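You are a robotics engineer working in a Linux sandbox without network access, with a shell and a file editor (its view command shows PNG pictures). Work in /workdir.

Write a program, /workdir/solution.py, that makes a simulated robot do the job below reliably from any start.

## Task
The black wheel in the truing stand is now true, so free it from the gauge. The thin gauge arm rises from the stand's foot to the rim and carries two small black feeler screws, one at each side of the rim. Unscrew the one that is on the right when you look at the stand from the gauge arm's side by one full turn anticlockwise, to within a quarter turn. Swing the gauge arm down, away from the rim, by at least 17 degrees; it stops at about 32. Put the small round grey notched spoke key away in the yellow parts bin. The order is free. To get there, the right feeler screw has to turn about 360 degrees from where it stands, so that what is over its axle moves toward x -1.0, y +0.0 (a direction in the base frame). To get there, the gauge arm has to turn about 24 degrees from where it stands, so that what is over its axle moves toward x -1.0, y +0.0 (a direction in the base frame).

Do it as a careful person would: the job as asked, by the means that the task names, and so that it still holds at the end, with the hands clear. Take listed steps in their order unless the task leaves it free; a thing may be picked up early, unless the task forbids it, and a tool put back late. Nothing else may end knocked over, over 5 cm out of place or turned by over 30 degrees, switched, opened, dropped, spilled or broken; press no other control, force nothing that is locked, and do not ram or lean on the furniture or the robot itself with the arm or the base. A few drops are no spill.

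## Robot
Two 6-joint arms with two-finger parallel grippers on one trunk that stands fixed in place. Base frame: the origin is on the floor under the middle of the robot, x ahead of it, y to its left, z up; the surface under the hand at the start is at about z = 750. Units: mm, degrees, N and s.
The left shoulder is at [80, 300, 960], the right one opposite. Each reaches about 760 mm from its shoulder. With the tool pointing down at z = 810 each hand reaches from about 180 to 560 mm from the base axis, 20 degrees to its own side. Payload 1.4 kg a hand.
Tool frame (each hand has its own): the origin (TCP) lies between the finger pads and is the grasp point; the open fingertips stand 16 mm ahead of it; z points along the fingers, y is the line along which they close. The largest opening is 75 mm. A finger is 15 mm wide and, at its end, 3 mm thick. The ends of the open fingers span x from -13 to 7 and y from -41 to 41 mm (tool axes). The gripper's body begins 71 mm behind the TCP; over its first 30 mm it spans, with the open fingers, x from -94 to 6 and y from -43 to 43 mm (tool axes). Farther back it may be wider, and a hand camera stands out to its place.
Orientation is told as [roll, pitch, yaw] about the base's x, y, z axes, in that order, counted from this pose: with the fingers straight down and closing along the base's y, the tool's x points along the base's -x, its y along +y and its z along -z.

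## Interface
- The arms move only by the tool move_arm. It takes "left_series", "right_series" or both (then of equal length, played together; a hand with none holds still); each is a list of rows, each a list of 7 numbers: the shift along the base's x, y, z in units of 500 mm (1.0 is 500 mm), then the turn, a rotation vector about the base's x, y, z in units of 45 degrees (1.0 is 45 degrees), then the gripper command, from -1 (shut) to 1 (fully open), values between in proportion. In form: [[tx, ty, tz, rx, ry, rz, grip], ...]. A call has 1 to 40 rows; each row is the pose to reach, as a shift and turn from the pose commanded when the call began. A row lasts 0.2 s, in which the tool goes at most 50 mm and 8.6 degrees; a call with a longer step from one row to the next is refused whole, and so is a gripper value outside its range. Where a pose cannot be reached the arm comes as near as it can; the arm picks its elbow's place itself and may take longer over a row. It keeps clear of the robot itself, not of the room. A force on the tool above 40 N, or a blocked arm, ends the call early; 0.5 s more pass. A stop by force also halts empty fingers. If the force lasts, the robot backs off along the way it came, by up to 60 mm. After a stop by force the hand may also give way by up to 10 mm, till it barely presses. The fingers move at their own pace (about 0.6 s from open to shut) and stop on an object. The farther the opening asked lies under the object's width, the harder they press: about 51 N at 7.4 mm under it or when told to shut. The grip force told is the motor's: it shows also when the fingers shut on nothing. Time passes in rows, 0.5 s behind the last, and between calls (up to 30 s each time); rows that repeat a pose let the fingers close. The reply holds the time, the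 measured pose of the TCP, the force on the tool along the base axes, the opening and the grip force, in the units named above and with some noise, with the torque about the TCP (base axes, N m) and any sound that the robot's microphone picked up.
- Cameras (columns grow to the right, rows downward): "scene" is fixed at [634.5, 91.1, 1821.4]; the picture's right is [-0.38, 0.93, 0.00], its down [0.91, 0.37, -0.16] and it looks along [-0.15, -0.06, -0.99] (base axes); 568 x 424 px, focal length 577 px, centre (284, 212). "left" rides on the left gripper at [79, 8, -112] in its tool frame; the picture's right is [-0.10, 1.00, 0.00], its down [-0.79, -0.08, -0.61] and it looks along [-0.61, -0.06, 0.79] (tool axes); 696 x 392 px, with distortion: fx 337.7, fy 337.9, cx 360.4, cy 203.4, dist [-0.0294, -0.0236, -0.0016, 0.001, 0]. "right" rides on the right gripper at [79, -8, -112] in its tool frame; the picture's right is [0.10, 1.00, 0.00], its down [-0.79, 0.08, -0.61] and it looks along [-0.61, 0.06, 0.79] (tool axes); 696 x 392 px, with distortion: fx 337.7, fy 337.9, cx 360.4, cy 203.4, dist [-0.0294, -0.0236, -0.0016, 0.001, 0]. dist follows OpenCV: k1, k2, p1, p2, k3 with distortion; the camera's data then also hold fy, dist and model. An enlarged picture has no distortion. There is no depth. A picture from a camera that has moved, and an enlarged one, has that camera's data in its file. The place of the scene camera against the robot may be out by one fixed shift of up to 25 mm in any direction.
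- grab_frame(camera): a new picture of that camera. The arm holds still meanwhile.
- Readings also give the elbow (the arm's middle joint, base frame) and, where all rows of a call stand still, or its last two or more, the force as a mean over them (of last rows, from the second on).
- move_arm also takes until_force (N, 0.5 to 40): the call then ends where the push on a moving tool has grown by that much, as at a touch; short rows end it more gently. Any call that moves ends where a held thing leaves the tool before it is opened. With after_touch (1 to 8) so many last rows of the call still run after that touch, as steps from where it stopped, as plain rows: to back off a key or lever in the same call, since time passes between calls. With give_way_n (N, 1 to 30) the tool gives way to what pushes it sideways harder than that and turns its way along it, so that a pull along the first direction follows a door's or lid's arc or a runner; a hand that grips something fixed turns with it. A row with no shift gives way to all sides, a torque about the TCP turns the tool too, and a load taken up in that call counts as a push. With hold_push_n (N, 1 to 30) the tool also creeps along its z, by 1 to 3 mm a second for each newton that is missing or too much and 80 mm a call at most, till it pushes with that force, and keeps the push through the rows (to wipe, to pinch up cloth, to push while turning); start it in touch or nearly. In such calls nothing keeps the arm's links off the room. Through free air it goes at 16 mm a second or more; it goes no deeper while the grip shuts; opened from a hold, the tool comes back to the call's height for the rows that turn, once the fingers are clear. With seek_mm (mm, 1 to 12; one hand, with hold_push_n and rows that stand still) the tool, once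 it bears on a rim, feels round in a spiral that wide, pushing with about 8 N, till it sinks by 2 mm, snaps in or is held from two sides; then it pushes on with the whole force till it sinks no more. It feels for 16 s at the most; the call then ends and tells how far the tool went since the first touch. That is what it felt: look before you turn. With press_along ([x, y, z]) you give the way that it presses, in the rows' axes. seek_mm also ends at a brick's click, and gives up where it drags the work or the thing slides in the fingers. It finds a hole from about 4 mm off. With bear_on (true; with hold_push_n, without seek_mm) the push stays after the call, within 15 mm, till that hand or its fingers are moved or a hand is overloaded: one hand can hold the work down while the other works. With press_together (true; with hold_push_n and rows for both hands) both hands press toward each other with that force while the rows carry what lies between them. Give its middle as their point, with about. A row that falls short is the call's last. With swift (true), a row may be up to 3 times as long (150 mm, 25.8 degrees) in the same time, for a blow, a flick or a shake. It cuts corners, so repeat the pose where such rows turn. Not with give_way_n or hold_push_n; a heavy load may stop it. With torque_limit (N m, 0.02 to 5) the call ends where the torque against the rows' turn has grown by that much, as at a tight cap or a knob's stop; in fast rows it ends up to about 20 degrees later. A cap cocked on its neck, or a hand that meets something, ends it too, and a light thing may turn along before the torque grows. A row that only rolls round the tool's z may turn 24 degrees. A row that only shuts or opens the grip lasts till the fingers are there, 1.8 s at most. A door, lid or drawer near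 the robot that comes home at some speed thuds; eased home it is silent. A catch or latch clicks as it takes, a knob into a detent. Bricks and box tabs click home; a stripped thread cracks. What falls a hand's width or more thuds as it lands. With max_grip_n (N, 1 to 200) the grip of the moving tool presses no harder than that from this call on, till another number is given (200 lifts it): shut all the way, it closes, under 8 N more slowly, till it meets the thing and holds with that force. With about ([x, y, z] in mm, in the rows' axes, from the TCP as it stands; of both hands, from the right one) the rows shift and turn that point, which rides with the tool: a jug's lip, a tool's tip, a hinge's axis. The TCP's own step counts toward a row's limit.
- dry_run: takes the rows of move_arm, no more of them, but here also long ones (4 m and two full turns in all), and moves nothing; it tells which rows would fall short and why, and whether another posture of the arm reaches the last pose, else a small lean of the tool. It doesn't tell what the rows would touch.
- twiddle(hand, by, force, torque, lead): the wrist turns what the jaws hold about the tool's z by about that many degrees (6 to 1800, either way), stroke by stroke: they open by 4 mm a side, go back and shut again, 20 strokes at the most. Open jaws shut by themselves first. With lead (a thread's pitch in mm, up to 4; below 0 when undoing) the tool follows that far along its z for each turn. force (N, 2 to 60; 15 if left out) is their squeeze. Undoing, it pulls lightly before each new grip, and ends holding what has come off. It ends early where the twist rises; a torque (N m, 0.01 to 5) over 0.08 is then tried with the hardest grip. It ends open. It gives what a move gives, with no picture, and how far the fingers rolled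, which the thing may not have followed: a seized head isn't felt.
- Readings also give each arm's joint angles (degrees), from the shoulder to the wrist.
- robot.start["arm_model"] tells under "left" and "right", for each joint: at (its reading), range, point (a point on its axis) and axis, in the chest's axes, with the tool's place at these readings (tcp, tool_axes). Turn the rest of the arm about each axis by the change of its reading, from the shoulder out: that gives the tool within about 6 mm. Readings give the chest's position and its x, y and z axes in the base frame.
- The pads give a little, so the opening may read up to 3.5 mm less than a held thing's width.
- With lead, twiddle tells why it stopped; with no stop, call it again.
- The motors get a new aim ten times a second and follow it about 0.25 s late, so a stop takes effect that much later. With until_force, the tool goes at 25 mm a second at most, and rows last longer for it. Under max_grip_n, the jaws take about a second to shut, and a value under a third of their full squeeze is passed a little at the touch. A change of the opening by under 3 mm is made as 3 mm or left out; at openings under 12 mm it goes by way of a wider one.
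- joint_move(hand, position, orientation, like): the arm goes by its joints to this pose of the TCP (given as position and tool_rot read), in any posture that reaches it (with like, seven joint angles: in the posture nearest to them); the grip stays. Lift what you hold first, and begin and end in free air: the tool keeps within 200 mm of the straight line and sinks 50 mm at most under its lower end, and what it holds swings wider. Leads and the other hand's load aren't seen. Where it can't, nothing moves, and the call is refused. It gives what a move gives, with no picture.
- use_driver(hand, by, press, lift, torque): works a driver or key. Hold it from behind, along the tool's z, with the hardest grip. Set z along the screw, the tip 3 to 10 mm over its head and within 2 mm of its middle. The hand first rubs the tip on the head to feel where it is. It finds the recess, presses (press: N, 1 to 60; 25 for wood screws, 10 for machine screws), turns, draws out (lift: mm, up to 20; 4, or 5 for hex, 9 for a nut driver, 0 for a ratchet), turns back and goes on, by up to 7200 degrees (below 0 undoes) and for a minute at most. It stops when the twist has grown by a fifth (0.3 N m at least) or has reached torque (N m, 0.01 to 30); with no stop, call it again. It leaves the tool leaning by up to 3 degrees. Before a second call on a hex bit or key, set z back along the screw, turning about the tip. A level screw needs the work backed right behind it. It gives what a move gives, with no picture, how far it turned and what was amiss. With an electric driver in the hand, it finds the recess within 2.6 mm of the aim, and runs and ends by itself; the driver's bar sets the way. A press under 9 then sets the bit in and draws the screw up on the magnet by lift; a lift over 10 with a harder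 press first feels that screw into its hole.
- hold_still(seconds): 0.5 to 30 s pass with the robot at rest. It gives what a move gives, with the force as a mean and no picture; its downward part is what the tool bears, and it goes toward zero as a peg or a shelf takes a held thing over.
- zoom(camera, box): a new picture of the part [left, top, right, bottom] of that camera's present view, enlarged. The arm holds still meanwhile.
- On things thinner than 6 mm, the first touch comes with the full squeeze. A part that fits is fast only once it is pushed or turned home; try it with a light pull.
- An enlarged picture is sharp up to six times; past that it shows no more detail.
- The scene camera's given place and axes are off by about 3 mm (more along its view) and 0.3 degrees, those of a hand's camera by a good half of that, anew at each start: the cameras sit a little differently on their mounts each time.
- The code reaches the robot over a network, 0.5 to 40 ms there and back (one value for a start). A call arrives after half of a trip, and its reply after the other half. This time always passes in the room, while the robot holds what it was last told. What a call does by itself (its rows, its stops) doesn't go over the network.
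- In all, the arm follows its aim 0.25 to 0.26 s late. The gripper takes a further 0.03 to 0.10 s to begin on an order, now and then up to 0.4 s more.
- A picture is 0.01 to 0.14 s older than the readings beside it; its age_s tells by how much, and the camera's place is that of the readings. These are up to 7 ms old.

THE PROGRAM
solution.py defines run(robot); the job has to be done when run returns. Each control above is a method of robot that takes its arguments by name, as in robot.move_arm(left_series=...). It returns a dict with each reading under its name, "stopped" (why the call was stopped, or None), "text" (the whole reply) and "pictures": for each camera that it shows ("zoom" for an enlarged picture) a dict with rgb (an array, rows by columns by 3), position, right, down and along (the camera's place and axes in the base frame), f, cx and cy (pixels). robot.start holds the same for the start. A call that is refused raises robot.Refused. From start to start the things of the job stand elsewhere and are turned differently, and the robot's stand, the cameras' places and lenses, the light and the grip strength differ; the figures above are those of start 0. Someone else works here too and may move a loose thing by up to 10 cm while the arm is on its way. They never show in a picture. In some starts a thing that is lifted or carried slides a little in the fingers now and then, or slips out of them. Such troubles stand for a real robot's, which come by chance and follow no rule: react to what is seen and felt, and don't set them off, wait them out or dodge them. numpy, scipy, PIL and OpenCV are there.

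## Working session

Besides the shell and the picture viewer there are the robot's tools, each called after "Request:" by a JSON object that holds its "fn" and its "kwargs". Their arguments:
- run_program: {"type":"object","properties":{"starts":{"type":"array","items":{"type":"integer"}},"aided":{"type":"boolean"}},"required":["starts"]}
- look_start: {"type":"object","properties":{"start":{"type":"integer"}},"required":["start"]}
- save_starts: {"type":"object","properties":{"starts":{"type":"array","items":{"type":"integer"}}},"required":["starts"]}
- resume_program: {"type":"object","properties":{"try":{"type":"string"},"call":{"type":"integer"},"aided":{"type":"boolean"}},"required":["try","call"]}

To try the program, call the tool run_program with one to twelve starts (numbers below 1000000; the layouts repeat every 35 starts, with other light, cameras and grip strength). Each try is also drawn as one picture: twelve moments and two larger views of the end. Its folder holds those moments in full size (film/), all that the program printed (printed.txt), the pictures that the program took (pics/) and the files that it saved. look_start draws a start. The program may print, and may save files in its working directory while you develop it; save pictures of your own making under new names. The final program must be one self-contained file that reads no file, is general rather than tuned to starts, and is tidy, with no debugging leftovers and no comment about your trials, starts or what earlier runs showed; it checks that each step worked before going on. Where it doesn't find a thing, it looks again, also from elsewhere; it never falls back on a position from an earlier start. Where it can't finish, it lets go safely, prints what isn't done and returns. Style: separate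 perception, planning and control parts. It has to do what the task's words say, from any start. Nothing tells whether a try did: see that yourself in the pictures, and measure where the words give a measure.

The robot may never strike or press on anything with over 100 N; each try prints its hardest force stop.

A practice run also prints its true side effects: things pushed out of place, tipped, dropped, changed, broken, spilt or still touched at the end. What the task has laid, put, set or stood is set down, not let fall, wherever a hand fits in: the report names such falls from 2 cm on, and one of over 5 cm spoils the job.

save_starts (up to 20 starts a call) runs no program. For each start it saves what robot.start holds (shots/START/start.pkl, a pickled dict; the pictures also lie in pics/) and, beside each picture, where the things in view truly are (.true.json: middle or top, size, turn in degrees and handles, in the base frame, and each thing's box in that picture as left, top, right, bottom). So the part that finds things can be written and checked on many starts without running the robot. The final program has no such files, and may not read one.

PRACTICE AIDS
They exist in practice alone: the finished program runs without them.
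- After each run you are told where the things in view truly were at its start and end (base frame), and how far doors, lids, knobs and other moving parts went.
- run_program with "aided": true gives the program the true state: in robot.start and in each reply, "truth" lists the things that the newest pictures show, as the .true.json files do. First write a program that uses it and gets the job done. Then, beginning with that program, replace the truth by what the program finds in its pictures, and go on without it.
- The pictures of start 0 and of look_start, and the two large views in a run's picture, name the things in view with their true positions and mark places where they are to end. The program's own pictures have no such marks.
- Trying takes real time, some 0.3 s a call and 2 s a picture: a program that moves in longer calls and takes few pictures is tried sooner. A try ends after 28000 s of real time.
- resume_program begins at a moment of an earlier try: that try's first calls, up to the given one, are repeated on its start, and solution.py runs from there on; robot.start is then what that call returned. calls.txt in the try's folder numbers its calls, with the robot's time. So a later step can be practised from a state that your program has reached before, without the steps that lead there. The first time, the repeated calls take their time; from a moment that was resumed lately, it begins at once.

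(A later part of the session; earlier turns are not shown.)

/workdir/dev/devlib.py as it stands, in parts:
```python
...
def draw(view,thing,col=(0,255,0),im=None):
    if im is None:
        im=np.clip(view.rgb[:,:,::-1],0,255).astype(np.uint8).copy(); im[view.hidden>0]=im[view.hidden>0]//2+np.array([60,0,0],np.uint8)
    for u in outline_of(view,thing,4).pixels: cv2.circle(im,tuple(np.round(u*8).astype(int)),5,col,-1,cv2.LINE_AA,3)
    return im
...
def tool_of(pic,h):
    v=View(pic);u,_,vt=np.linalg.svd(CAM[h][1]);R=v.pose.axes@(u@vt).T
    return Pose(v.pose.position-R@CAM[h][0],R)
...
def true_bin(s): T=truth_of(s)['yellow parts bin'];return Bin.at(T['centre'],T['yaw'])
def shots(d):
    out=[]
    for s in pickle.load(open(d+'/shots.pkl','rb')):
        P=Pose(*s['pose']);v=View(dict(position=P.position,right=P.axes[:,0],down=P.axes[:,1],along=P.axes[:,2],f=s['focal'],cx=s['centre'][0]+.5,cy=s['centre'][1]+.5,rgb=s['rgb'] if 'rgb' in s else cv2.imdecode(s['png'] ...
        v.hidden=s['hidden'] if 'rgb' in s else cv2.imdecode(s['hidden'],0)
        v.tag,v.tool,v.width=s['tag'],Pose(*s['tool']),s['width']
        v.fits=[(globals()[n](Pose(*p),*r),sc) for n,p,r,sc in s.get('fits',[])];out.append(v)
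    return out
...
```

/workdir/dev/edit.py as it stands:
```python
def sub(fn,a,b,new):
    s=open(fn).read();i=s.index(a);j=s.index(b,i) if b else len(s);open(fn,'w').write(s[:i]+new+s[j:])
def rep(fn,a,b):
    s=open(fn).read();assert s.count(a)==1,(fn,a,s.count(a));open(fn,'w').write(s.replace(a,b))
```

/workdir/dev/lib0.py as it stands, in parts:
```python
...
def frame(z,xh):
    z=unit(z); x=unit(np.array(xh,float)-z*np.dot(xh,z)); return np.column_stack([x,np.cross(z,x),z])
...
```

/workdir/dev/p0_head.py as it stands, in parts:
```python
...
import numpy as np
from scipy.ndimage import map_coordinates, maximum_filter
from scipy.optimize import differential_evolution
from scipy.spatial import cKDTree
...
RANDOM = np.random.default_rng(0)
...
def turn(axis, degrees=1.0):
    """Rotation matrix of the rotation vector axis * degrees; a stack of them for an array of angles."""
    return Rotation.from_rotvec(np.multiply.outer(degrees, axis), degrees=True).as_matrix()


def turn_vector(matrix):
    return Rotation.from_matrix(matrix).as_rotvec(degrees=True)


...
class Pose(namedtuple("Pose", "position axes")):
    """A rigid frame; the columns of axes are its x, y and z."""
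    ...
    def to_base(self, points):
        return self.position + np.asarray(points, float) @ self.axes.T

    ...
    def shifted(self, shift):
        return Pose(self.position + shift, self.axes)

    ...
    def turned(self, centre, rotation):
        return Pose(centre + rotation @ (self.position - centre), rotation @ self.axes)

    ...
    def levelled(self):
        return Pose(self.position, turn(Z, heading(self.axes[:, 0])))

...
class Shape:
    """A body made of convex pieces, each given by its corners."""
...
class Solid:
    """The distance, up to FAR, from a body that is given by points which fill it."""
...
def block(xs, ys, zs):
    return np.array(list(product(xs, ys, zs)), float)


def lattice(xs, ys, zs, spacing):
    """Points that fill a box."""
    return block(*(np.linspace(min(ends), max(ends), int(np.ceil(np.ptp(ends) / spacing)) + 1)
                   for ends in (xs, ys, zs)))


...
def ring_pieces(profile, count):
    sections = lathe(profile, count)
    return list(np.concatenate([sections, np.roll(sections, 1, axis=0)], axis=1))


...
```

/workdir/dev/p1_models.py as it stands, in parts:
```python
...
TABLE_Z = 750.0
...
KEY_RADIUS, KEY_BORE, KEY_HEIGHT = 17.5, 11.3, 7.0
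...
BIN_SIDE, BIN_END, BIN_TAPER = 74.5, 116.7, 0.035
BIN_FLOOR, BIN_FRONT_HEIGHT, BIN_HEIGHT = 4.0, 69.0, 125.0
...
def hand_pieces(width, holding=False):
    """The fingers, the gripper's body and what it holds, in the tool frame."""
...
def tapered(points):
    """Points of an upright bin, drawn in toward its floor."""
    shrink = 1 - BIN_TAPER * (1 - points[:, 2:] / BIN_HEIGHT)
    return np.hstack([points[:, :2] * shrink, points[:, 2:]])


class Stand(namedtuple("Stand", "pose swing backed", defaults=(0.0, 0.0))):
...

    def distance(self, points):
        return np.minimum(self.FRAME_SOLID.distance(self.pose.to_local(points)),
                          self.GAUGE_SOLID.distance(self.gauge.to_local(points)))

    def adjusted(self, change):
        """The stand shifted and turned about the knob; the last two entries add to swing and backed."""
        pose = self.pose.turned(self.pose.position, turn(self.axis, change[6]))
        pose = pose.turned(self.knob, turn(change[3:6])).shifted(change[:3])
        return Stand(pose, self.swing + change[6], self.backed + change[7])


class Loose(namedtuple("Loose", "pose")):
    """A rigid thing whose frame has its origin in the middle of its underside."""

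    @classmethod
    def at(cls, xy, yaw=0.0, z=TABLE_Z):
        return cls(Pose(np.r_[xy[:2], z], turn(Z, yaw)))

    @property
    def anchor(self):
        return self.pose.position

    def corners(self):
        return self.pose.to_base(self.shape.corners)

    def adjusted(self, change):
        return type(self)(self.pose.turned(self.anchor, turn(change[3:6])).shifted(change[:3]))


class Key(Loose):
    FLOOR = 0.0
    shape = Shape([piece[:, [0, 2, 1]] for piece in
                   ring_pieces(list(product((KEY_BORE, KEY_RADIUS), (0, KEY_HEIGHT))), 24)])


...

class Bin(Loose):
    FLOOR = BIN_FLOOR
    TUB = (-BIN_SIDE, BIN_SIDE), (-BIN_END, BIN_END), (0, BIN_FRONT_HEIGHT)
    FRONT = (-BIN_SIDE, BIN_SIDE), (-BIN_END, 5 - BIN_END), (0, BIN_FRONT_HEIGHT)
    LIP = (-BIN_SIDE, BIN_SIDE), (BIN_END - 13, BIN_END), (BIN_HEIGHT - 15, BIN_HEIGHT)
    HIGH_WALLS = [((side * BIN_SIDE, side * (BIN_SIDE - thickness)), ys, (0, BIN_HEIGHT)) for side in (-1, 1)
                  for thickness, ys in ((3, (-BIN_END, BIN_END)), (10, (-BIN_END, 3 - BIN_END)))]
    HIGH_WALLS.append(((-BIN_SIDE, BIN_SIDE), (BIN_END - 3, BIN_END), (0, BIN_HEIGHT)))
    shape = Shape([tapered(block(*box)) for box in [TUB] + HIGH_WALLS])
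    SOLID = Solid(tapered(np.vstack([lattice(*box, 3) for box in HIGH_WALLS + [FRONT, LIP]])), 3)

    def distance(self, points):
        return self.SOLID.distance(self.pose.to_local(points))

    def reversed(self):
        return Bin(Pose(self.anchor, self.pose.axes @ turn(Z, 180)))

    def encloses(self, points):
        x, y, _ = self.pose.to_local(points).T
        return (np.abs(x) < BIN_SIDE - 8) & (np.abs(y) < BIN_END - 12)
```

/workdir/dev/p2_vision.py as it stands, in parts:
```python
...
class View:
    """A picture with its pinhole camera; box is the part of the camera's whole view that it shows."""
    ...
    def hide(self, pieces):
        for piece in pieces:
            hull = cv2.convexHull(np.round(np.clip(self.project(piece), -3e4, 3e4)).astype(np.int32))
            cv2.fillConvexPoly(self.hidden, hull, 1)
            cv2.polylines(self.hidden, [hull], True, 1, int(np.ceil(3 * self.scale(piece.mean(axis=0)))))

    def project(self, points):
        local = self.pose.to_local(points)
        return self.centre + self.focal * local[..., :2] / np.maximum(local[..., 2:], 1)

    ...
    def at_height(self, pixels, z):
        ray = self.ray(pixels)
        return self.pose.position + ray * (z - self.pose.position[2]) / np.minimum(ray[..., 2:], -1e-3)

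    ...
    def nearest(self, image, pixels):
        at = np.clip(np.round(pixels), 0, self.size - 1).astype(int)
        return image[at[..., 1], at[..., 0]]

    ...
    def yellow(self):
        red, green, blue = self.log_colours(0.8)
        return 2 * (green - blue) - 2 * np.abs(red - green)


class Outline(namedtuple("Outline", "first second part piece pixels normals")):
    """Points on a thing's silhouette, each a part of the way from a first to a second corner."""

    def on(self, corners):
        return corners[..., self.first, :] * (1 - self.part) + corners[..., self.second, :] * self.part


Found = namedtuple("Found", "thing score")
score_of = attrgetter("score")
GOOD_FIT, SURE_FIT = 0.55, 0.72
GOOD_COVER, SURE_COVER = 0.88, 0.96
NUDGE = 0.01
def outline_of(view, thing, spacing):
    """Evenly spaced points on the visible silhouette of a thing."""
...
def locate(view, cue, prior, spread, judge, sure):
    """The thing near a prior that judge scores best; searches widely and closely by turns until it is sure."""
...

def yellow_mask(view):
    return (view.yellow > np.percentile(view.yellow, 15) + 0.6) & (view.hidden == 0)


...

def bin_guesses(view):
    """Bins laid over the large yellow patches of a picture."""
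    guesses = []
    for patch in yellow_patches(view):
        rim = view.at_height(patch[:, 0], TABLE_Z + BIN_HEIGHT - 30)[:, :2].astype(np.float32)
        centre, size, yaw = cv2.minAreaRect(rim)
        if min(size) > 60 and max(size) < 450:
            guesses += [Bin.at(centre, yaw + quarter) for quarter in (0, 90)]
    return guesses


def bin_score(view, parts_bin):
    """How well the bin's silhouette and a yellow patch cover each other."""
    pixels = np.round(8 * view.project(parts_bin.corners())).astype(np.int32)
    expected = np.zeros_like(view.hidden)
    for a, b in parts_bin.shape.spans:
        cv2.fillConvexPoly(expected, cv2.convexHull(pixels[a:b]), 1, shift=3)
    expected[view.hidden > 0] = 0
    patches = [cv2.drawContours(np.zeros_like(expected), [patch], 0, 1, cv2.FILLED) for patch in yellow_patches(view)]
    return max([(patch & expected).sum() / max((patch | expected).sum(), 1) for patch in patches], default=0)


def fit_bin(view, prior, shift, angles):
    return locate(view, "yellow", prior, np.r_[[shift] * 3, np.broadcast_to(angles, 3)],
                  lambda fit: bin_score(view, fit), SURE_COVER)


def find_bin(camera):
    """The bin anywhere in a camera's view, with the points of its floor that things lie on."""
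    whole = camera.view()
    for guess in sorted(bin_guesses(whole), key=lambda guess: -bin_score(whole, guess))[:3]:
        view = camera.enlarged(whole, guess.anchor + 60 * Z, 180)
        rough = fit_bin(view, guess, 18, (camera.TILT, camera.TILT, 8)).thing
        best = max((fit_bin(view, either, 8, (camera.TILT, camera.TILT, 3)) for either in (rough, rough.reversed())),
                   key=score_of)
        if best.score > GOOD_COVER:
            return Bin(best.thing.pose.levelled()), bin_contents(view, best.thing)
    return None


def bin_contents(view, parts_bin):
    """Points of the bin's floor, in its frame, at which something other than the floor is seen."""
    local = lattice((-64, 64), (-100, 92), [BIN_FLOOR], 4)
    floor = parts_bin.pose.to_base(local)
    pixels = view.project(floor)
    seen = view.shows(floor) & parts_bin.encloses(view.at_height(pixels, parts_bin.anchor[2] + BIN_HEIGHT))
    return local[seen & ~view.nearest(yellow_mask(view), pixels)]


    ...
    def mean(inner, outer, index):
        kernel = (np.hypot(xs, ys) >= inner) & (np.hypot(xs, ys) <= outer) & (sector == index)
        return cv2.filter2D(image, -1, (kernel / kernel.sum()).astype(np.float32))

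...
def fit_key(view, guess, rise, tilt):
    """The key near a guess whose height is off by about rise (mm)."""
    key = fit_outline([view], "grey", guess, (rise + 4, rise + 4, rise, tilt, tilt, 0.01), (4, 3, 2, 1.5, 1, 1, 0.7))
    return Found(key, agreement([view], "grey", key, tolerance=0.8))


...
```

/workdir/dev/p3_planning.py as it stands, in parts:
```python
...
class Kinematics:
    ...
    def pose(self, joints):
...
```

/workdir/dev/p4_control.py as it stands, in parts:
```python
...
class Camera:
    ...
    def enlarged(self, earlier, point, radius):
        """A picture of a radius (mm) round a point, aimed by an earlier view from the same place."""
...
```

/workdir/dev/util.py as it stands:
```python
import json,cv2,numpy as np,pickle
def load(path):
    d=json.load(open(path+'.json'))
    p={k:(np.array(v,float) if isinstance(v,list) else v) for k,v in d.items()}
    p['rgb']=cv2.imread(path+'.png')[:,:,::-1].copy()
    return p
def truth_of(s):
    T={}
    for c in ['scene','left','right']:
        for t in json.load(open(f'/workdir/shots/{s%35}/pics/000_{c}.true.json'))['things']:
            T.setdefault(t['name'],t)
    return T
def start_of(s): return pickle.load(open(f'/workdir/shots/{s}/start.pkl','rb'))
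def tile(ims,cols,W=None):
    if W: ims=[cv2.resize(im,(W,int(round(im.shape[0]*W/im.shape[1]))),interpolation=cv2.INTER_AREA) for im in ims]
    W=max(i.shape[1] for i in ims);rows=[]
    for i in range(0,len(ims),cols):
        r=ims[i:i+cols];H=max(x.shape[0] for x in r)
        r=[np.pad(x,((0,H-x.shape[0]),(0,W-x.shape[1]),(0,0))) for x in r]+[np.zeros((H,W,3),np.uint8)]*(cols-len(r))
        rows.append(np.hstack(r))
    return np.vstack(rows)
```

View /workdir/dev/t.png

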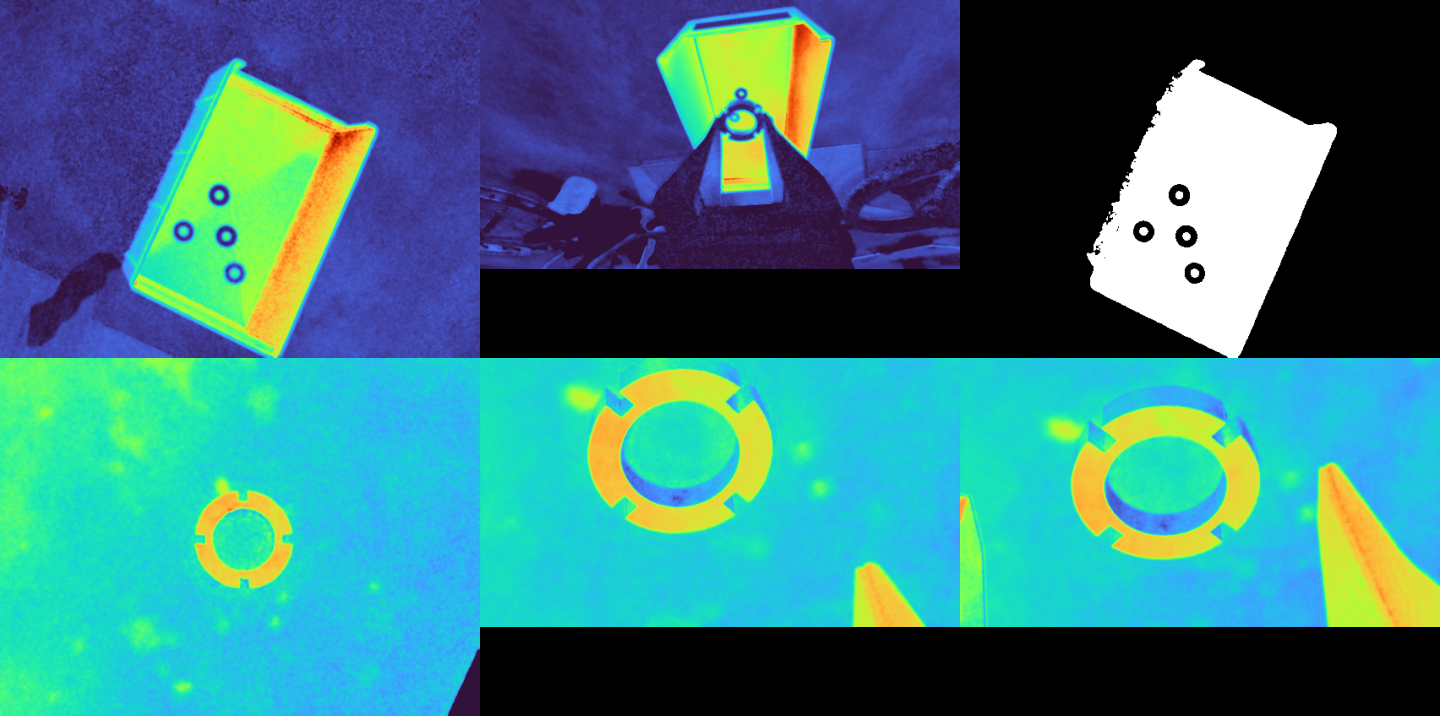

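```bash
cd /workdir/dev; python - <<'E'
exec(open('edit.py').read())
rep('p1_models.py','''    FLOOR = 0.0
    shape = Shape([piece[:, [0, 2, 1]] for piece in
                   ring_pieces(list(product((KEY_BORE, KEY_RADIUS), (0, KEY_HEIGHT))), 24)])''','''    """The spoke key. Its shape is its top face alone, as its bright sides mirror whatever it lies on."""

    FLOOR = 0.0
    shape = Shape([piece[:, [0, 2, 1]] for piece in
                   ring_pieces([(KEY_BORE, KEY_HEIGHT), (KEY_RADIUS, KEY_HEIGHT)], 48)])''')
rep('p1_models.py','''class Loose(namedtuple("Loose", "pose")):
    """A rigid thing whose frame has its origin in the middle of its underside."""''','''class Loose(namedtuple("Loose", "pose contents", defaults=(np.zeros((0, 3)),))):
    """A rigid thing whose frame has its origin in the middle of its underside; contents are points in that frame."""''')
rep('p1_models.py','return type(self)(self.pose.turned(self.anchor, turn(change[3:6])).shifted(change[:3]))','return self._replace(pose=self.pose.turned(self.anchor, turn(change[3:6])).shifted(change[:3]))')
rep('p1_models.py','return Bin(Pose(self.anchor, self.pose.axes @ turn(Z, 180)))','return Bin(Pose(self.anchor, self.pose.axes @ turn(Z, 180)), self.contents * [-1, -1, 1])')
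rep('p1_models.py','''    SOLID = Solid(tap''','''    MOUTH = tapered(np.vstack([block(*TUB[:2], [BIN_HEIGHT]), block(TUB[0], [-BIN_END], [BIN_FRONT_HEIGHT])]))
    SOLID = Solid(tap''')
rep('p2_vision.py','''    def project(self''','''    def silhouette(self, pieces):
        mask = np.zeros_like(self.hidden)
        for piece in pieces:
            cv2.fillConvexPoly(mask, cv2.convexHull(np.round(8 * self.project(piece)).astype(np.int32)), 1, shift=3)
        return mask & (self.hidden == 0)

    def project(self''')
sub('p2_vision.py','def bin_score','def bin_contents','''def bin_score(view, parts_bin):
    """How well the bin and a yellow patch cover each other; its outer walls may look yellow or not."""
    corners = parts_bin.corners()
    whole = view.silhouette(corners[a:b] for a, b in parts_bin.shape.spans)
    inside = whole & view.silhouette([parts_bin.pose.to_base(parts_bin.MOUTH)])
    return max([(patch & whole).sum() / max((patch | inside).sum(), 1) for patch in view.yellow_patches], default=0)


def fit_bin(view, prior, shift, angles):
    """The bin near a prior, with its low front at either end."""
    def fit(start, extent):
        return locate(view, "yellow", start, extent, partial(bin_score, view), SURE_COVER)

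    spread = np.r_[[shift] * 3, np.broadcast_to(angles, 3)]
    found = fit(prior, spread)
    if found.score < SURE_COVER:
        turned_round = fit(prior.reversed(), spread)
        return turned_round if turned_round.score > found.score + 0.003 else found
    return found


def find_bin(camera):
    """The bin anywhere in a camera's view, with what lies in it."""
    whole = camera.view()
    for guess in sorted(bin_guesses(whole), key=lambda guess: -bin_score(whole, guess))[:3]:
        view = camera.enlarged(whole, guess.anchor + 60 * Z, 180)
        seen, cover = fit_bin(view, guess, 16, (camera.TILT, camera.TILT, 6))
        if cover > GOOD_COVER:
            return Bin(seen.pose.levelled(), bin_contents(view, seen))
    return None


''')
sub('p2_vision.py','def yellow_mask','def bin_guesses','')
rep('p2_vision.py','''        return 2 * (green - blue) - 2 * np.abs(red - green)
''','''        return 2 * (green - blue) - 2 * np.abs(red - green)

    @cached_property
    def is_yellow(self):
        return (self.yellow > np.percentile(self.yellow, 15) + 0.6) & (self.hidden == 0)

    @cached_property
    def yellow_patches(self):
        """Masks of the largest yellow patches, with their holes filled."""
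        joined = (self.is_yellow | (self.hidden > 0)).astype(np.uint8)
        contours, _ = cv2.findContours(joined, cv2.RETR_EXTERNAL, cv2.CHAIN_APPROX_SIMPLE)
        return [cv2.drawContours(np.zeros_like(joined), [contour], 0, 1, cv2.FILLED) & (self.hidden == 0)
                for contour in sorted(contours, key=cv2.contourArea)[-3:]]
''')
rep('p2_vision.py','''    for patch in yellow_patches(view):
        rim = view.at_height(patch[:, 0], TABLE_Z + BIN_HEIGHT - 30)[:, :2].astype(np.float32)''','''    for patch in filter(np.any, view.yellow_patches):
        rim = view.at_height(np.argwhere(patch)[:, ::-1], TABLE_Z + BIN_HEIGHT - 30)[:, :2].astype(np.float32)''')
rep('p2_vision.py','view.nearest(yellow_mask(view), pixels)','view.nearest(view.is_yellow, pixels)')
rep('p2_vision.py','GOOD_COVER, SURE_COVER = 0.88, 0.96','GOOD_COVER, SURE_COVER = 0.9, 0.985')
E
cat > t_bin3.py <<'E'
exec(open('/workdir/dev/devlib.py').read())
ims=[]
for d,s in (('011',0),('009',7),('009',22),('010',7),('010',22)):
    V=shots(f'/workdir/runs/{d}_start{s}');tb=true_bin(s)
    for n,v in enumerate(V):
        if d=='011' and n not in (6,16,25,28,31): continue
        if v.tag=='hand': continue
        sc=v.tag in('scene','binscene');o=[]
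        for b in (tb,tb.reversed()):
            f=locate(v,'yellow',b,np.r_[16,16,16,(.3,.3,6) if sc else (4,4,4)],partial(bin_score,v),1)
            o.append('%.3f %s %s'%(f.score,f.thing.anchor-tb.anchor,turn_vector(f.thing.pose.axes@b.pose.axes.T)))
        print(d,s,n,v.tag,*o,sep=' | ')
V=shots('/workdir/runs/011_start0')
for n in (8,10,12,14,18,20,22,24):
    v=V[n];k0=v.fits[0][0];f=fit_key(v,Key.at(k0.anchor,z=k0.anchor[2]),8,.3 if v.tag=='scene' else 3);print(n,'%.2f'%f.score,f.thing.anchor,f.thing.anchor-k0.anchor,turn_vector(f.thing.pose.axes))
E
python t_bin3.py
```

```text
011 | 0 | 6 | scene | 0.972 [-1.1  7.7  4.5] [-0.4 -0.  -0.2] | 0.973 [4.4 7.6 1.1] [-0.8  0.4 -0.1]
011 | 0 | 16 | scene | 0.972 [-1.   7.6  4.6] [-0.5 -0.  -0.2] | 0.974 [ 7.1  6.1 10.2] [-0.1 -0.1 -0.2]
011 | 0 | 25 | left | 0.913 [ 6.1 -8.1  4.3] [-4.2 -2.7 -1.2] | 0.858 [ 6.4 -6.9  4.3] [-3.7 -2.8 -0.9]
011 | 0 | 28 | left | 0.915 [  6.4 -10.4   4.5] [-4.5 -2.6 -1.3] | 0.856 [ 6.6 -9.5  4.2] [-4.  -2.7 -1.2]
011 | 0 | 31 | left | 0.912 [ 6.5 -8.   4.2] [-3.7 -2.8 -1. ] | 0.867 [ 7.  -2.2  4.4] [-0.7 -3.  -0.2]Traceback (most recent call last):
  File "/workdir/dev/t_bin3.py", line 4, in <module>
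    V=shots(f'/workdir/runs/{d}_start{s}');tb=true_bin(s)
  File "<string>", line 26, in shots
FileNotFoundError: [Errno 2] No such file or directory: '/workdir/runs/009_start7/shots.pkl'
```

```bash
cd /workdir/dev; cat > t_bin4.py <<'E'
exec(open('/workdir/dev/devlib.py').read())
V=shots(f'/workdir/runs/011_start0');tb=true_bin(0);ims=[]
for n,sp in ((6,(.3,.3,6)),(25,(4,4,4))):
    v=V[n];f=locate(v,'yellow',tb,np.r_[16,16,16,sp],partial(bin_score,v),1);b=f.thing
    im=draw(v,b);c=b.corners();whole=v.silhouette(c[a:e] for a,e in b.shape.spans);ins=whole&v.silhouette([b.pose.to_base(b.MOUTH)])
    p=max(v.yellow_patches,key=lambda p:(p&whole).sum())
    im2=im.copy();im2[(p>0)&(whole==0)]=(0,0,255);im2[(p==0)&(ins>0)]=(255,255,0);ims+=[im,im2]
cv2.imwrite('t.png',tile(ims,2))
E
python t_bin4.py
```

```text
(no output)
```

View /workdir/dev/t.png

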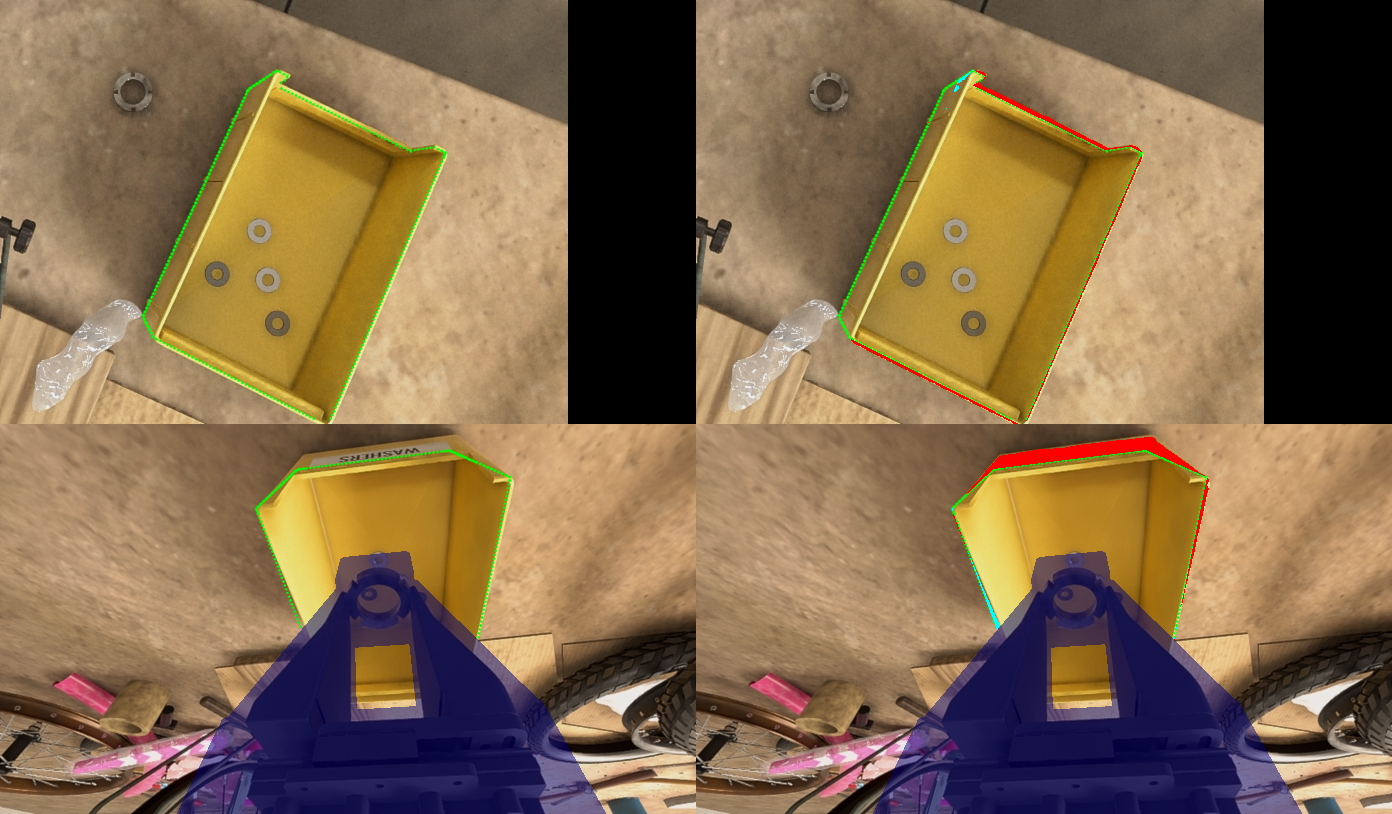

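```bash
cd /workdir/dev; python - <<'E'
exec(open('edit.py').read())
sub('p1_models.py','class Bin(Loose)','    def distance(self, points):\n        return self.SOLID','''class Bin(Loose):
    """The parts bin. Its shape is a funnel from its rim to the middle of its floor, as its outer walls may look dull."""

    FLOOR = BIN_FLOOR
    RIM = np.array([[-BIN_SIDE, -BIN_END, BIN_FRONT_HEIGHT], [-BIN_SIDE, -BIN_END, BIN_HEIGHT],
                    [-BIN_SIDE, BIN_END, BIN_HEIGHT], [BIN_SIDE, BIN_END, BIN_HEIGHT],
                    [BIN_SIDE, -BIN_END, BIN_HEIGHT], [BIN_SIDE, -BIN_END, BIN_FRONT_HEIGHT]])
    shape = Shape([np.vstack([edge, np.zeros(3)]) for edge in (RIM[:3], RIM[2:4], RIM[3:], RIM[[0, 5]])])

    TUB = (-BIN_SIDE, BIN_SIDE), (-BIN_END, BIN_END), (0, BIN_FRONT_HEIGHT)
    FRONT = (-BIN_SIDE, BIN_SIDE), (-BIN_END, 5 - BIN_END), (0, BIN_FRONT_HEIGHT)
    LIP = (-BIN_SIDE, BIN_SIDE), (BIN_END - 13, BIN_END), (BIN_HEIGHT - 15, BIN_HEIGHT)
    HIGH_WALLS = [((side * BIN_SIDE, side * (BIN_SIDE - thickness)), ys, (0, BIN_HEIGHT)) for side in (-1, 1)
                  for thickness, ys in ((3, (-BIN_END, BIN_END)), (10, (-BIN_END, 3 - BIN_END)))]
    HIGH_WALLS.append(((-BIN_SIDE, BIN_SIDE), (BIN_END - 3, BIN_END), (0, BIN_HEIGHT)))
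    BODY = [tapered(block(*box)) for box in [TUB] + HIGH_WALLS]
    SOLID = Solid(tapered(np.vstack([lattice(*box, 3) for box in HIGH_WALLS + [FRONT, LIP]])), 3)

''')
sub('p2_vision.py','    corners = parts_bin.corners()\n    whole','    return max([(patch','''    inside = view.silhouette(np.split(parts_bin.corners(), [end for _, end in parts_bin.shape.spans[:-1]]))
    whole = inside | view.silhouette(map(parts_bin.pose.to_base, parts_bin.BODY))
''')
E
ls ../runs/009_start7 ../runs/010_start7; cat > t_bin3.py <<'E'
exec(open('/workdir/dev/devlib.py').read())
ims=[]
def pics009(s):
    d=f'/workdir/runs/009_start{s}/pics/';out=[]
    for f in sorted(f[:-4] for f in glob.glob(d+'*.png') if '/000_' not in f):
        p=load(f)
        if 'dist' in p and np.any(p['dist']): continue
        v=View(p);v.tag='scene' if v.pose.position[2]>1500 else 'left'
        if v.tag=='left': tp=tool_of(p,'left');v.hide([tp.to_base(x) for x in hand_pieces(75)])
        out.append(v)
    return out
for d,s in (('011',0),('009',7),('009',22),('010',7),('010',22)):
    V=pics009(s) if d=='009' else shots(f'/workdir/runs/{d}_start{s}');tb=true_bin(s)
    for n,v in enumerate(V):
        if d=='011' and n not in (6,16,25,28,31): continue
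        if v.tag=='hand' or v.is_yellow.mean()<.04: continue
        sc=v.tag in('scene','binscene');o=[]
        for b in (tb,tb.reversed()):
            f=locate(v,'yellow',b,np.r_[16,16,16,(.3,.3,6) if sc else (4,4,4)],partial(bin_score,v),1)
            o.append('%.3f %s %s'%(f.score,f.thing.anchor-tb.anchor,turn_vector(f.thing.pose.axes@b.pose.axes.T)))
            if b is tb and not sc: ims.append(draw(v,f.thing))
        print(d,s,n,v.tag,*o,sep=' | ')
cv2.imwrite('t.png',tile(ims[:16],4,380))
V=shots('/workdir/runs/011_start0')
for n in (8,10,12,14,18,20,22,24):
    v=V[n];k0=v.fits[0][0];f=fit_key(v,Key.at(k0.anchor,z=k0.anchor[2]),8,.3 if v.tag=='scene' else 3);print(n,'%.2f'%f.score,f.thing.anchor,f.thing.anchor-k0.anchor,turn_vector(f.thing.pose.axes))
E
python t_bin3.py
```

```text
../runs/009_start7:
calls.txt
film
film.png
log.txt
pics
printed.txt
solution.py

../runs/010_start7:
calls.txt
film
film.png
log.txt
pics
printed.txt
shots.pkl
solution.py
011 | 0 | 6 | scene | 0.980 [-2.1  6.3 11.7] [-0.1  0.2 -0.1] | 0.974 [  4.   13.2 -12.5] [-0.1 -0.1 -0.2]
011 | 0 | 16 | scene | 0.980 [-2.1  6.4 11.6] [-0.1  0.1 -0.1] | 0.974 [  3.9  13.1 -12.3] [-0.1 -0.1 -0.2]
011 | 0 | 25 | left | 0.953 [-5.7  0.1 -1.7] [-0.1  0.8 -0.3] | 0.862 [-18.   0.  -1.] [-0.7  0.4 -0.4]
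011 | 0 | 28 | left | 0.950 [-4.7 -1.  -1.2] [ 0.3  0.6 -0.5] | 0.863 [-16.3   0.3  -0.5] [ 0.5  0.1 -0.4]
011 | 0 | 31 | left | 0.956 [-5.2 -1.3 -1.3] [-0.2  0.7 -0.4] | 0.871 [-16.6   0.2  -0.4] [ 0.1  0.  -0.2]
009 | 7 | 0 | left | 0.998 [ 1.4 -4.7 -0.9] [-1.6 -1.   1.4] | 0.886 [-42.6  -1.  -46.3] [-2.7  9.2  1.6]
009 | 22 | 0 | left | 0.810 [6.1 5.4 8.1] [ 2.2 -5.2 -1. ] | 0.713 [-32.3  17.2 -33.3] [ 0.2 -4.  -1.1]
010 | 7 | 0 | binscene | 0.987 [ 3.  -4.8 16.5] [ 0.1  0.1 -0.1] | 0.876 [-1.4 -7.2  1.4] [ 0.   0.1 -0. ]
010 | 7 | 1 | bin | 0.975 [ 7.6 -4.5  3.9] [-0.5 -2.2  1.5] | 0.917 [ 6.8  7.5 14.4] [ 5.2 -7.9  3.7]
010 | 7 | 2 | bin | 0.747 [ -3.2 -22.    6.6] [1.9 0.3 2.5] | 0.663 [-26.6 -29.2   9.7] [3.5 1.1 3.2]
010 | 7 | 3 | bin | 0.753 [ 1.  31.8 21. ] [-5.2 -1.8 -0.3] | 0.520 [  9.9  37.3 -37.9] [ 3.2  0.6 -8. ]
010 | 7 | 4 | bin | 0.883 [ 8.5 -3.6  0. ] [-0.3 -1.4  1.1] | 0.825 [ 8.2 -1.3  2.5] [ 0.6 -3.1  2.1]
010 | 22 | 0 | binscene | 0.984 [23.9  6.6 19.2] [-0.  -0.1  0.9] | 0.949 [21.2  9.9  6.3] [-0.1  0.  -0.7]
010 | 22 | 1 | bin | 0.662 [ -9.   15.5 -20.8] [-3.9  3.  -2.7] | 0.746 [-12.4 -13.9   2.6] [-6.2  3.2  2.3]
010 | 22 | 2 | bin | 0.780 [-32.   52.7 -17.5] [ 3.6  4.4 -7.7] | 0.677 [-20.2  40.1 -42.5] [ 3.   7.  11.1]
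8 0.94 [521.1 141.1 771.1] [ 1.  -0.5  6.6] [ 0.  0. -0.]
10 0.93 [523.7 133.5 752.4] [ 0.1 -0.1 -0.3] [-0.4 -1.2 -0. ]
12 0.95 [519.8 135.6 751.3] [-0.1  0.   0.1] [ 0.3  0.4 -0. ]
14 0.95 [520.5 134.9 751.1] [-0.1  0.1  0.2] [0.3 0.8 0. ]
18 0.93 [515.  144.5 771.6] [ 1.2 -0.5  7.4] [ 0.  0. -0.]
20 0.96 [512.  139.6 751.9] [-0.1  0.   0.2] [ 0.7  0.8 -0. ]
22 0.94 [512.2 136.8 751.2] [-0.2  0.1  0.3] [ 0.2  0.7 -0. ]
24 0.95 [514.1 138.8 750.9] [-0.3  0.1  0.4] [0.5 0.9 0. ]
```

View /workdir/dev/t.png

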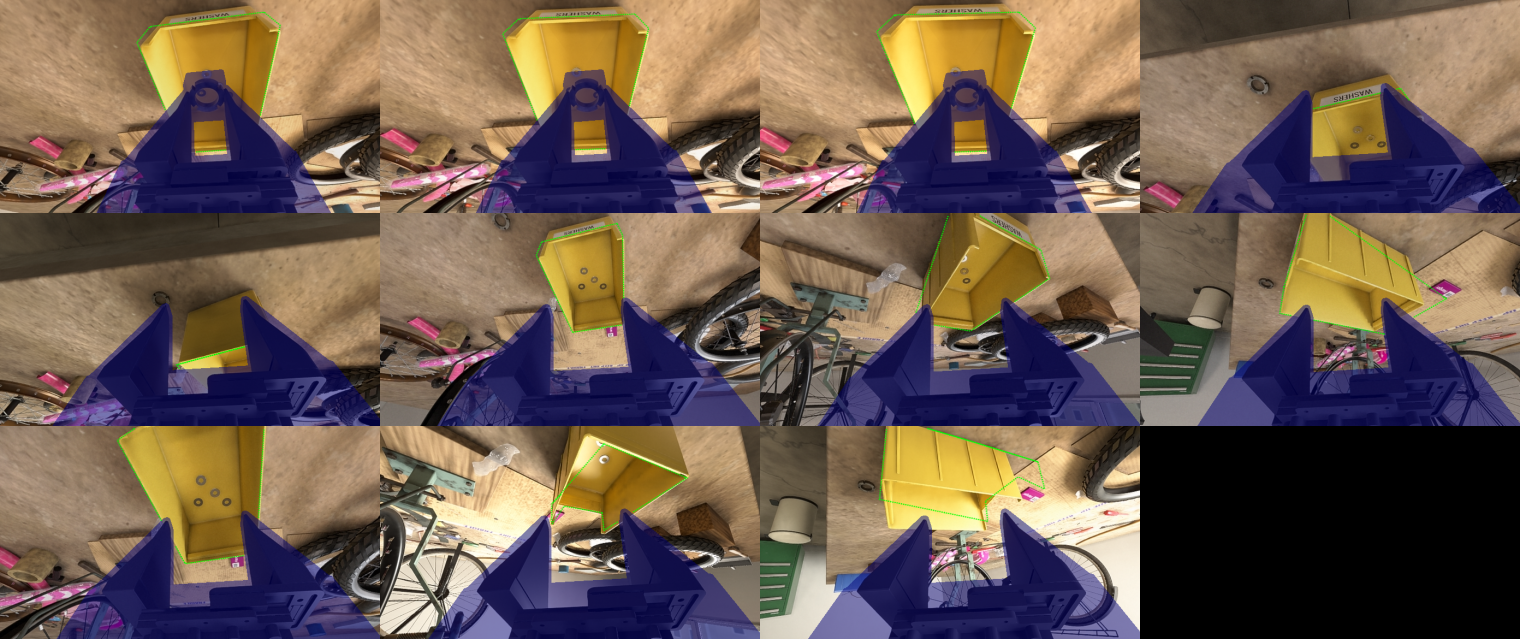

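```bash
cd /workdir/dev; python - <<'E'
exec(open('edit.py').read())
rep('p0_head.py','from scipy.optimize import differential_evolution','from scipy.optimize import differential_evolution, least_squares')
sub('p1_models.py','class Bin(Loose)','    def distance(self, points):\n        return self.SOLID','''class BinMouth(Loose):
    """A funnel from the bin's rim to the middle of its floor; from above, its outline is that of the bin's inside."""

    RIM = np.array([[-BIN_SIDE, -BIN_END, BIN_FRONT_HEIGHT], [-BIN_SIDE, -BIN_END, BIN_HEIGHT],
                    [-BIN_SIDE, BIN_END, BIN_HEIGHT], [BIN_SIDE, BIN_END, BIN_HEIGHT],
                    [BIN_SIDE, -BIN_END, BIN_HEIGHT], [BIN_SIDE, -BIN_END, BIN_FRONT_HEIGHT]])
    shape = Shape([np.vstack([tapered(edge), np.zeros(3)]) for edge in (RIM[:3], RIM[2:4], RIM[3:], RIM[[0, 5]])])


class Bin(Loose):
    FLOOR = BIN_FLOOR
    TUB = (-BIN_SIDE, BIN_SIDE), (-BIN_END, BIN_END), (0, BIN_FRONT_HEIGHT)
    FRONT = (-BIN_SIDE, BIN_SIDE), (-BIN_END, 5 - BIN_END), (0, BIN_FRONT_HEIGHT)
    LIP = (-BIN_SIDE, BIN_SIDE), (BIN_END - 13, BIN_END), (BIN_HEIGHT - 15, BIN_HEIGHT)
    HIGH_WALLS = [((side * BIN_SIDE, side * (BIN_SIDE - thickness)), ys, (0, BIN_HEIGHT)) for side in (-1, 1)
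                  for thickness, ys in ((3, (-BIN_END, BIN_END)), (10, (-BIN_END, 3 - BIN_END)))]
    HIGH_WALLS.append(((-BIN_SIDE, BIN_SIDE), (BIN_END - 3, BIN_END), (0, BIN_HEIGHT)))
    shape = Shape([tapered(block(*box)) for box in [TUB] + HIGH_WALLS])
    SOLID = Solid(tapered(np.vstack([lattice(*box, 3) for box in HIGH_WALLS + [FRONT, LIP]])), 3)

''')
sub('p2_vision.py','    def silhouette','    def project','''    def silhouette(self, thing):
        pixels = np.round(8 * np.clip(self.project(thing.corners()), -3e3, 3e3)).astype(np.int32)
        mask = np.zeros_like(self.hidden)
        for a, b in thing.shape.spans:
            cv2.fillConvexPoly(mask, cv2.convexHull(pixels[a:b]), 1, shift=3)
        return mask & (self.hidden == 0)

''')
sub('p2_vision.py','def bin_score','def find_bin','''def bin_score(view, parts_bin):
    """How well the bin and a yellow patch cover each other; its outer walls may look yellow or dull."""
    whole, inside = view.silhouette(parts_bin), view.silhouette(BinMouth(parts_bin.pose))
    return max([(patch & whole).sum() / max((patch | inside).sum(), 1) for patch in view.yellow_patches], default=0)


def outside_by(view, patch):
    """For each pixel, how far it lies outside the visible border of a patch; below zero inside."""
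    clear = (patch == 0) & (view.hidden == 0)
    return np.where(patch, 1.2 - distance_transform_edt(~clear), distance_transform_edt(patch == 0) + 0.2)


def fit_patch(view, distance, prior, spread, change):
    """Adjust the bin till its mouth lies within a patch and its outer walls reach to the patch's border."""
    def bodies(change):
        parts_bin = prior.adjusted(change)
        return BinMouth(parts_bin.pose), parts_bin

    def misfit(change, outlines):
        mouth, walls = (map_coordinates(distance, view.project(outline.on(body.corners())).T[::-1], order=1, mode="nearest")
                        for outline, body in zip(outlines, bodies(change)))
        return np.r_[np.maximum(mouth, 0), np.minimum(walls, 0.15 * walls), 2 * change / spread]

    for tolerance in (8, 4, 2, 1):
        outlines = [outline_of(view, body, 5) for body in bodies(change)]
        change = least_squares(misfit, change, x_scale=spread, loss="cauchy", f_scale=tolerance, max_nfev=12,
                               args=(outlines,)).x
    fit = prior.adjusted(change)
    return Found(fit, bin_score(view, fit))


def fit_bin(view, prior, shift, angles):
    """The bin near a prior, with its low front at either end."""
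    spread = np.r_[[shift] * 3, np.broadcast_to(angles, 3)]
    expected = view.silhouette(prior)
    patch = max(view.yellow_patches, key=lambda patch: (patch & expected).sum(), default=np.zeros_like(expected))
    distance = outside_by(view, patch)
    starts = np.vstack([np.zeros(6), 0.6 * spread * RANDOM.normal(size=(5, 6))])
    same, turned_round = (max((fit_patch(view, distance, either, spread, start) for start in starts), key=score_of)
                          for either in (prior, prior.reversed()))
    return turned_round if turned_round.score > same.score + 0.002 else same


''')
rep('p0_head.py','import map_coordinates','import distance_transform_edt, map_coordinates')
s=open('t_bin3.py').read()
a=s.index("        for b in (tb,tb.rev");b=s.index("cv2.imwrite")
s=s[:a]+'''        t0=time.time();f=fit_bin(v,tb,16,(.3,.3,6) if sc else 4)
        rv=abs(turn_vector(f.thing.pose.axes@tb.pose.axes.T)[2])>90
        o.append('%.3f %s %s %s %.1fs'%(f.score,f.thing.anchor-tb.anchor,turn_vector(f.thing.pose.axes@tb.pose.axes.T),'REV' if rv else '',time.time()-t0))
        if not sc: ims.append(draw(v,f.thing))
        print(d,s,n,v.tag,*o,sep=' | ')
'''+"cv2.imwrite('t.png',tile([ims[i] for i in (0,2,5,6,7,8,9,10,3)],3,500))\n"
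open('t_bin3.py','w').write(s)
E
python t_bin3.py
```

```text
011 | 0 | 6 | scene | 0.992 [-5.8 10.1  9.7] [1.2 2.9 0.5]  0.6s
011 | 0 | 16 | scene | 0.992 [-5.5  9.6 10.9] [1.2 2.7 0.5]  0.6s
011 | 0 | 25 | left | 0.980 [-3.8  1.5 -3.1] [ 0.2  2.4 -0.2]  0.5s
011 | 0 | 28 | left | 0.976 [-3.1 -0.4 -2.7] [ 0.4  2.4 -0.7]  0.5s
011 | 0 | 31 | left | 0.983 [-3.5 -0.1 -2.7] [ 0.2  2.4 -0.5]  0.5s
009 | 7 | 0 | left | 1.000 [ 9.2  0.8 -3.2] [-1.2 -2.3  1.2]  0.5s
009 | 22 | 0 | left | 0.998 [-16.1   5.  -17.8] [-0.4  5.1  0.6]  0.5s
010 | 7 | 0 | binscene | 0.992 [ 6.3 -4.8  7.3] [ 0.   0.  -0.1]  0.6s
010 | 7 | 1 | bin | 0.992 [ 9.8 -6.1  3. ] [-2.3 -0.2  0.9]  0.5s
010 | 7 | 2 | bin | 0.749 [ 5.4 -4.4 -5.4] [ 2.6 -1.4 -0.4]  0.5s
010 | 7 | 3 | bin | 0.777 [7.4 0.5 5.2] [-1.1 -2.6  1.9]  0.6s
010 | 7 | 4 | bin | 0.891 [ 6.2 -0.6  1.4] [ 0.8 -1.   1. ]  0.5s
010 | 22 | 0 | binscene | 0.994 [22.3 13.1  4.8] [ 1.7 -1.6 -0.6]  0.6s
010 | 22 | 1 | bin | 0.736 [-16.8   9.1 -13.7] [  -9.    -0.7 -177.2] REV 0.6s
010 | 22 | 2 | bin | 0.977 [-16.8 -15.7 -14.1] [-1.6  6.3  1.9]  0.6s
```

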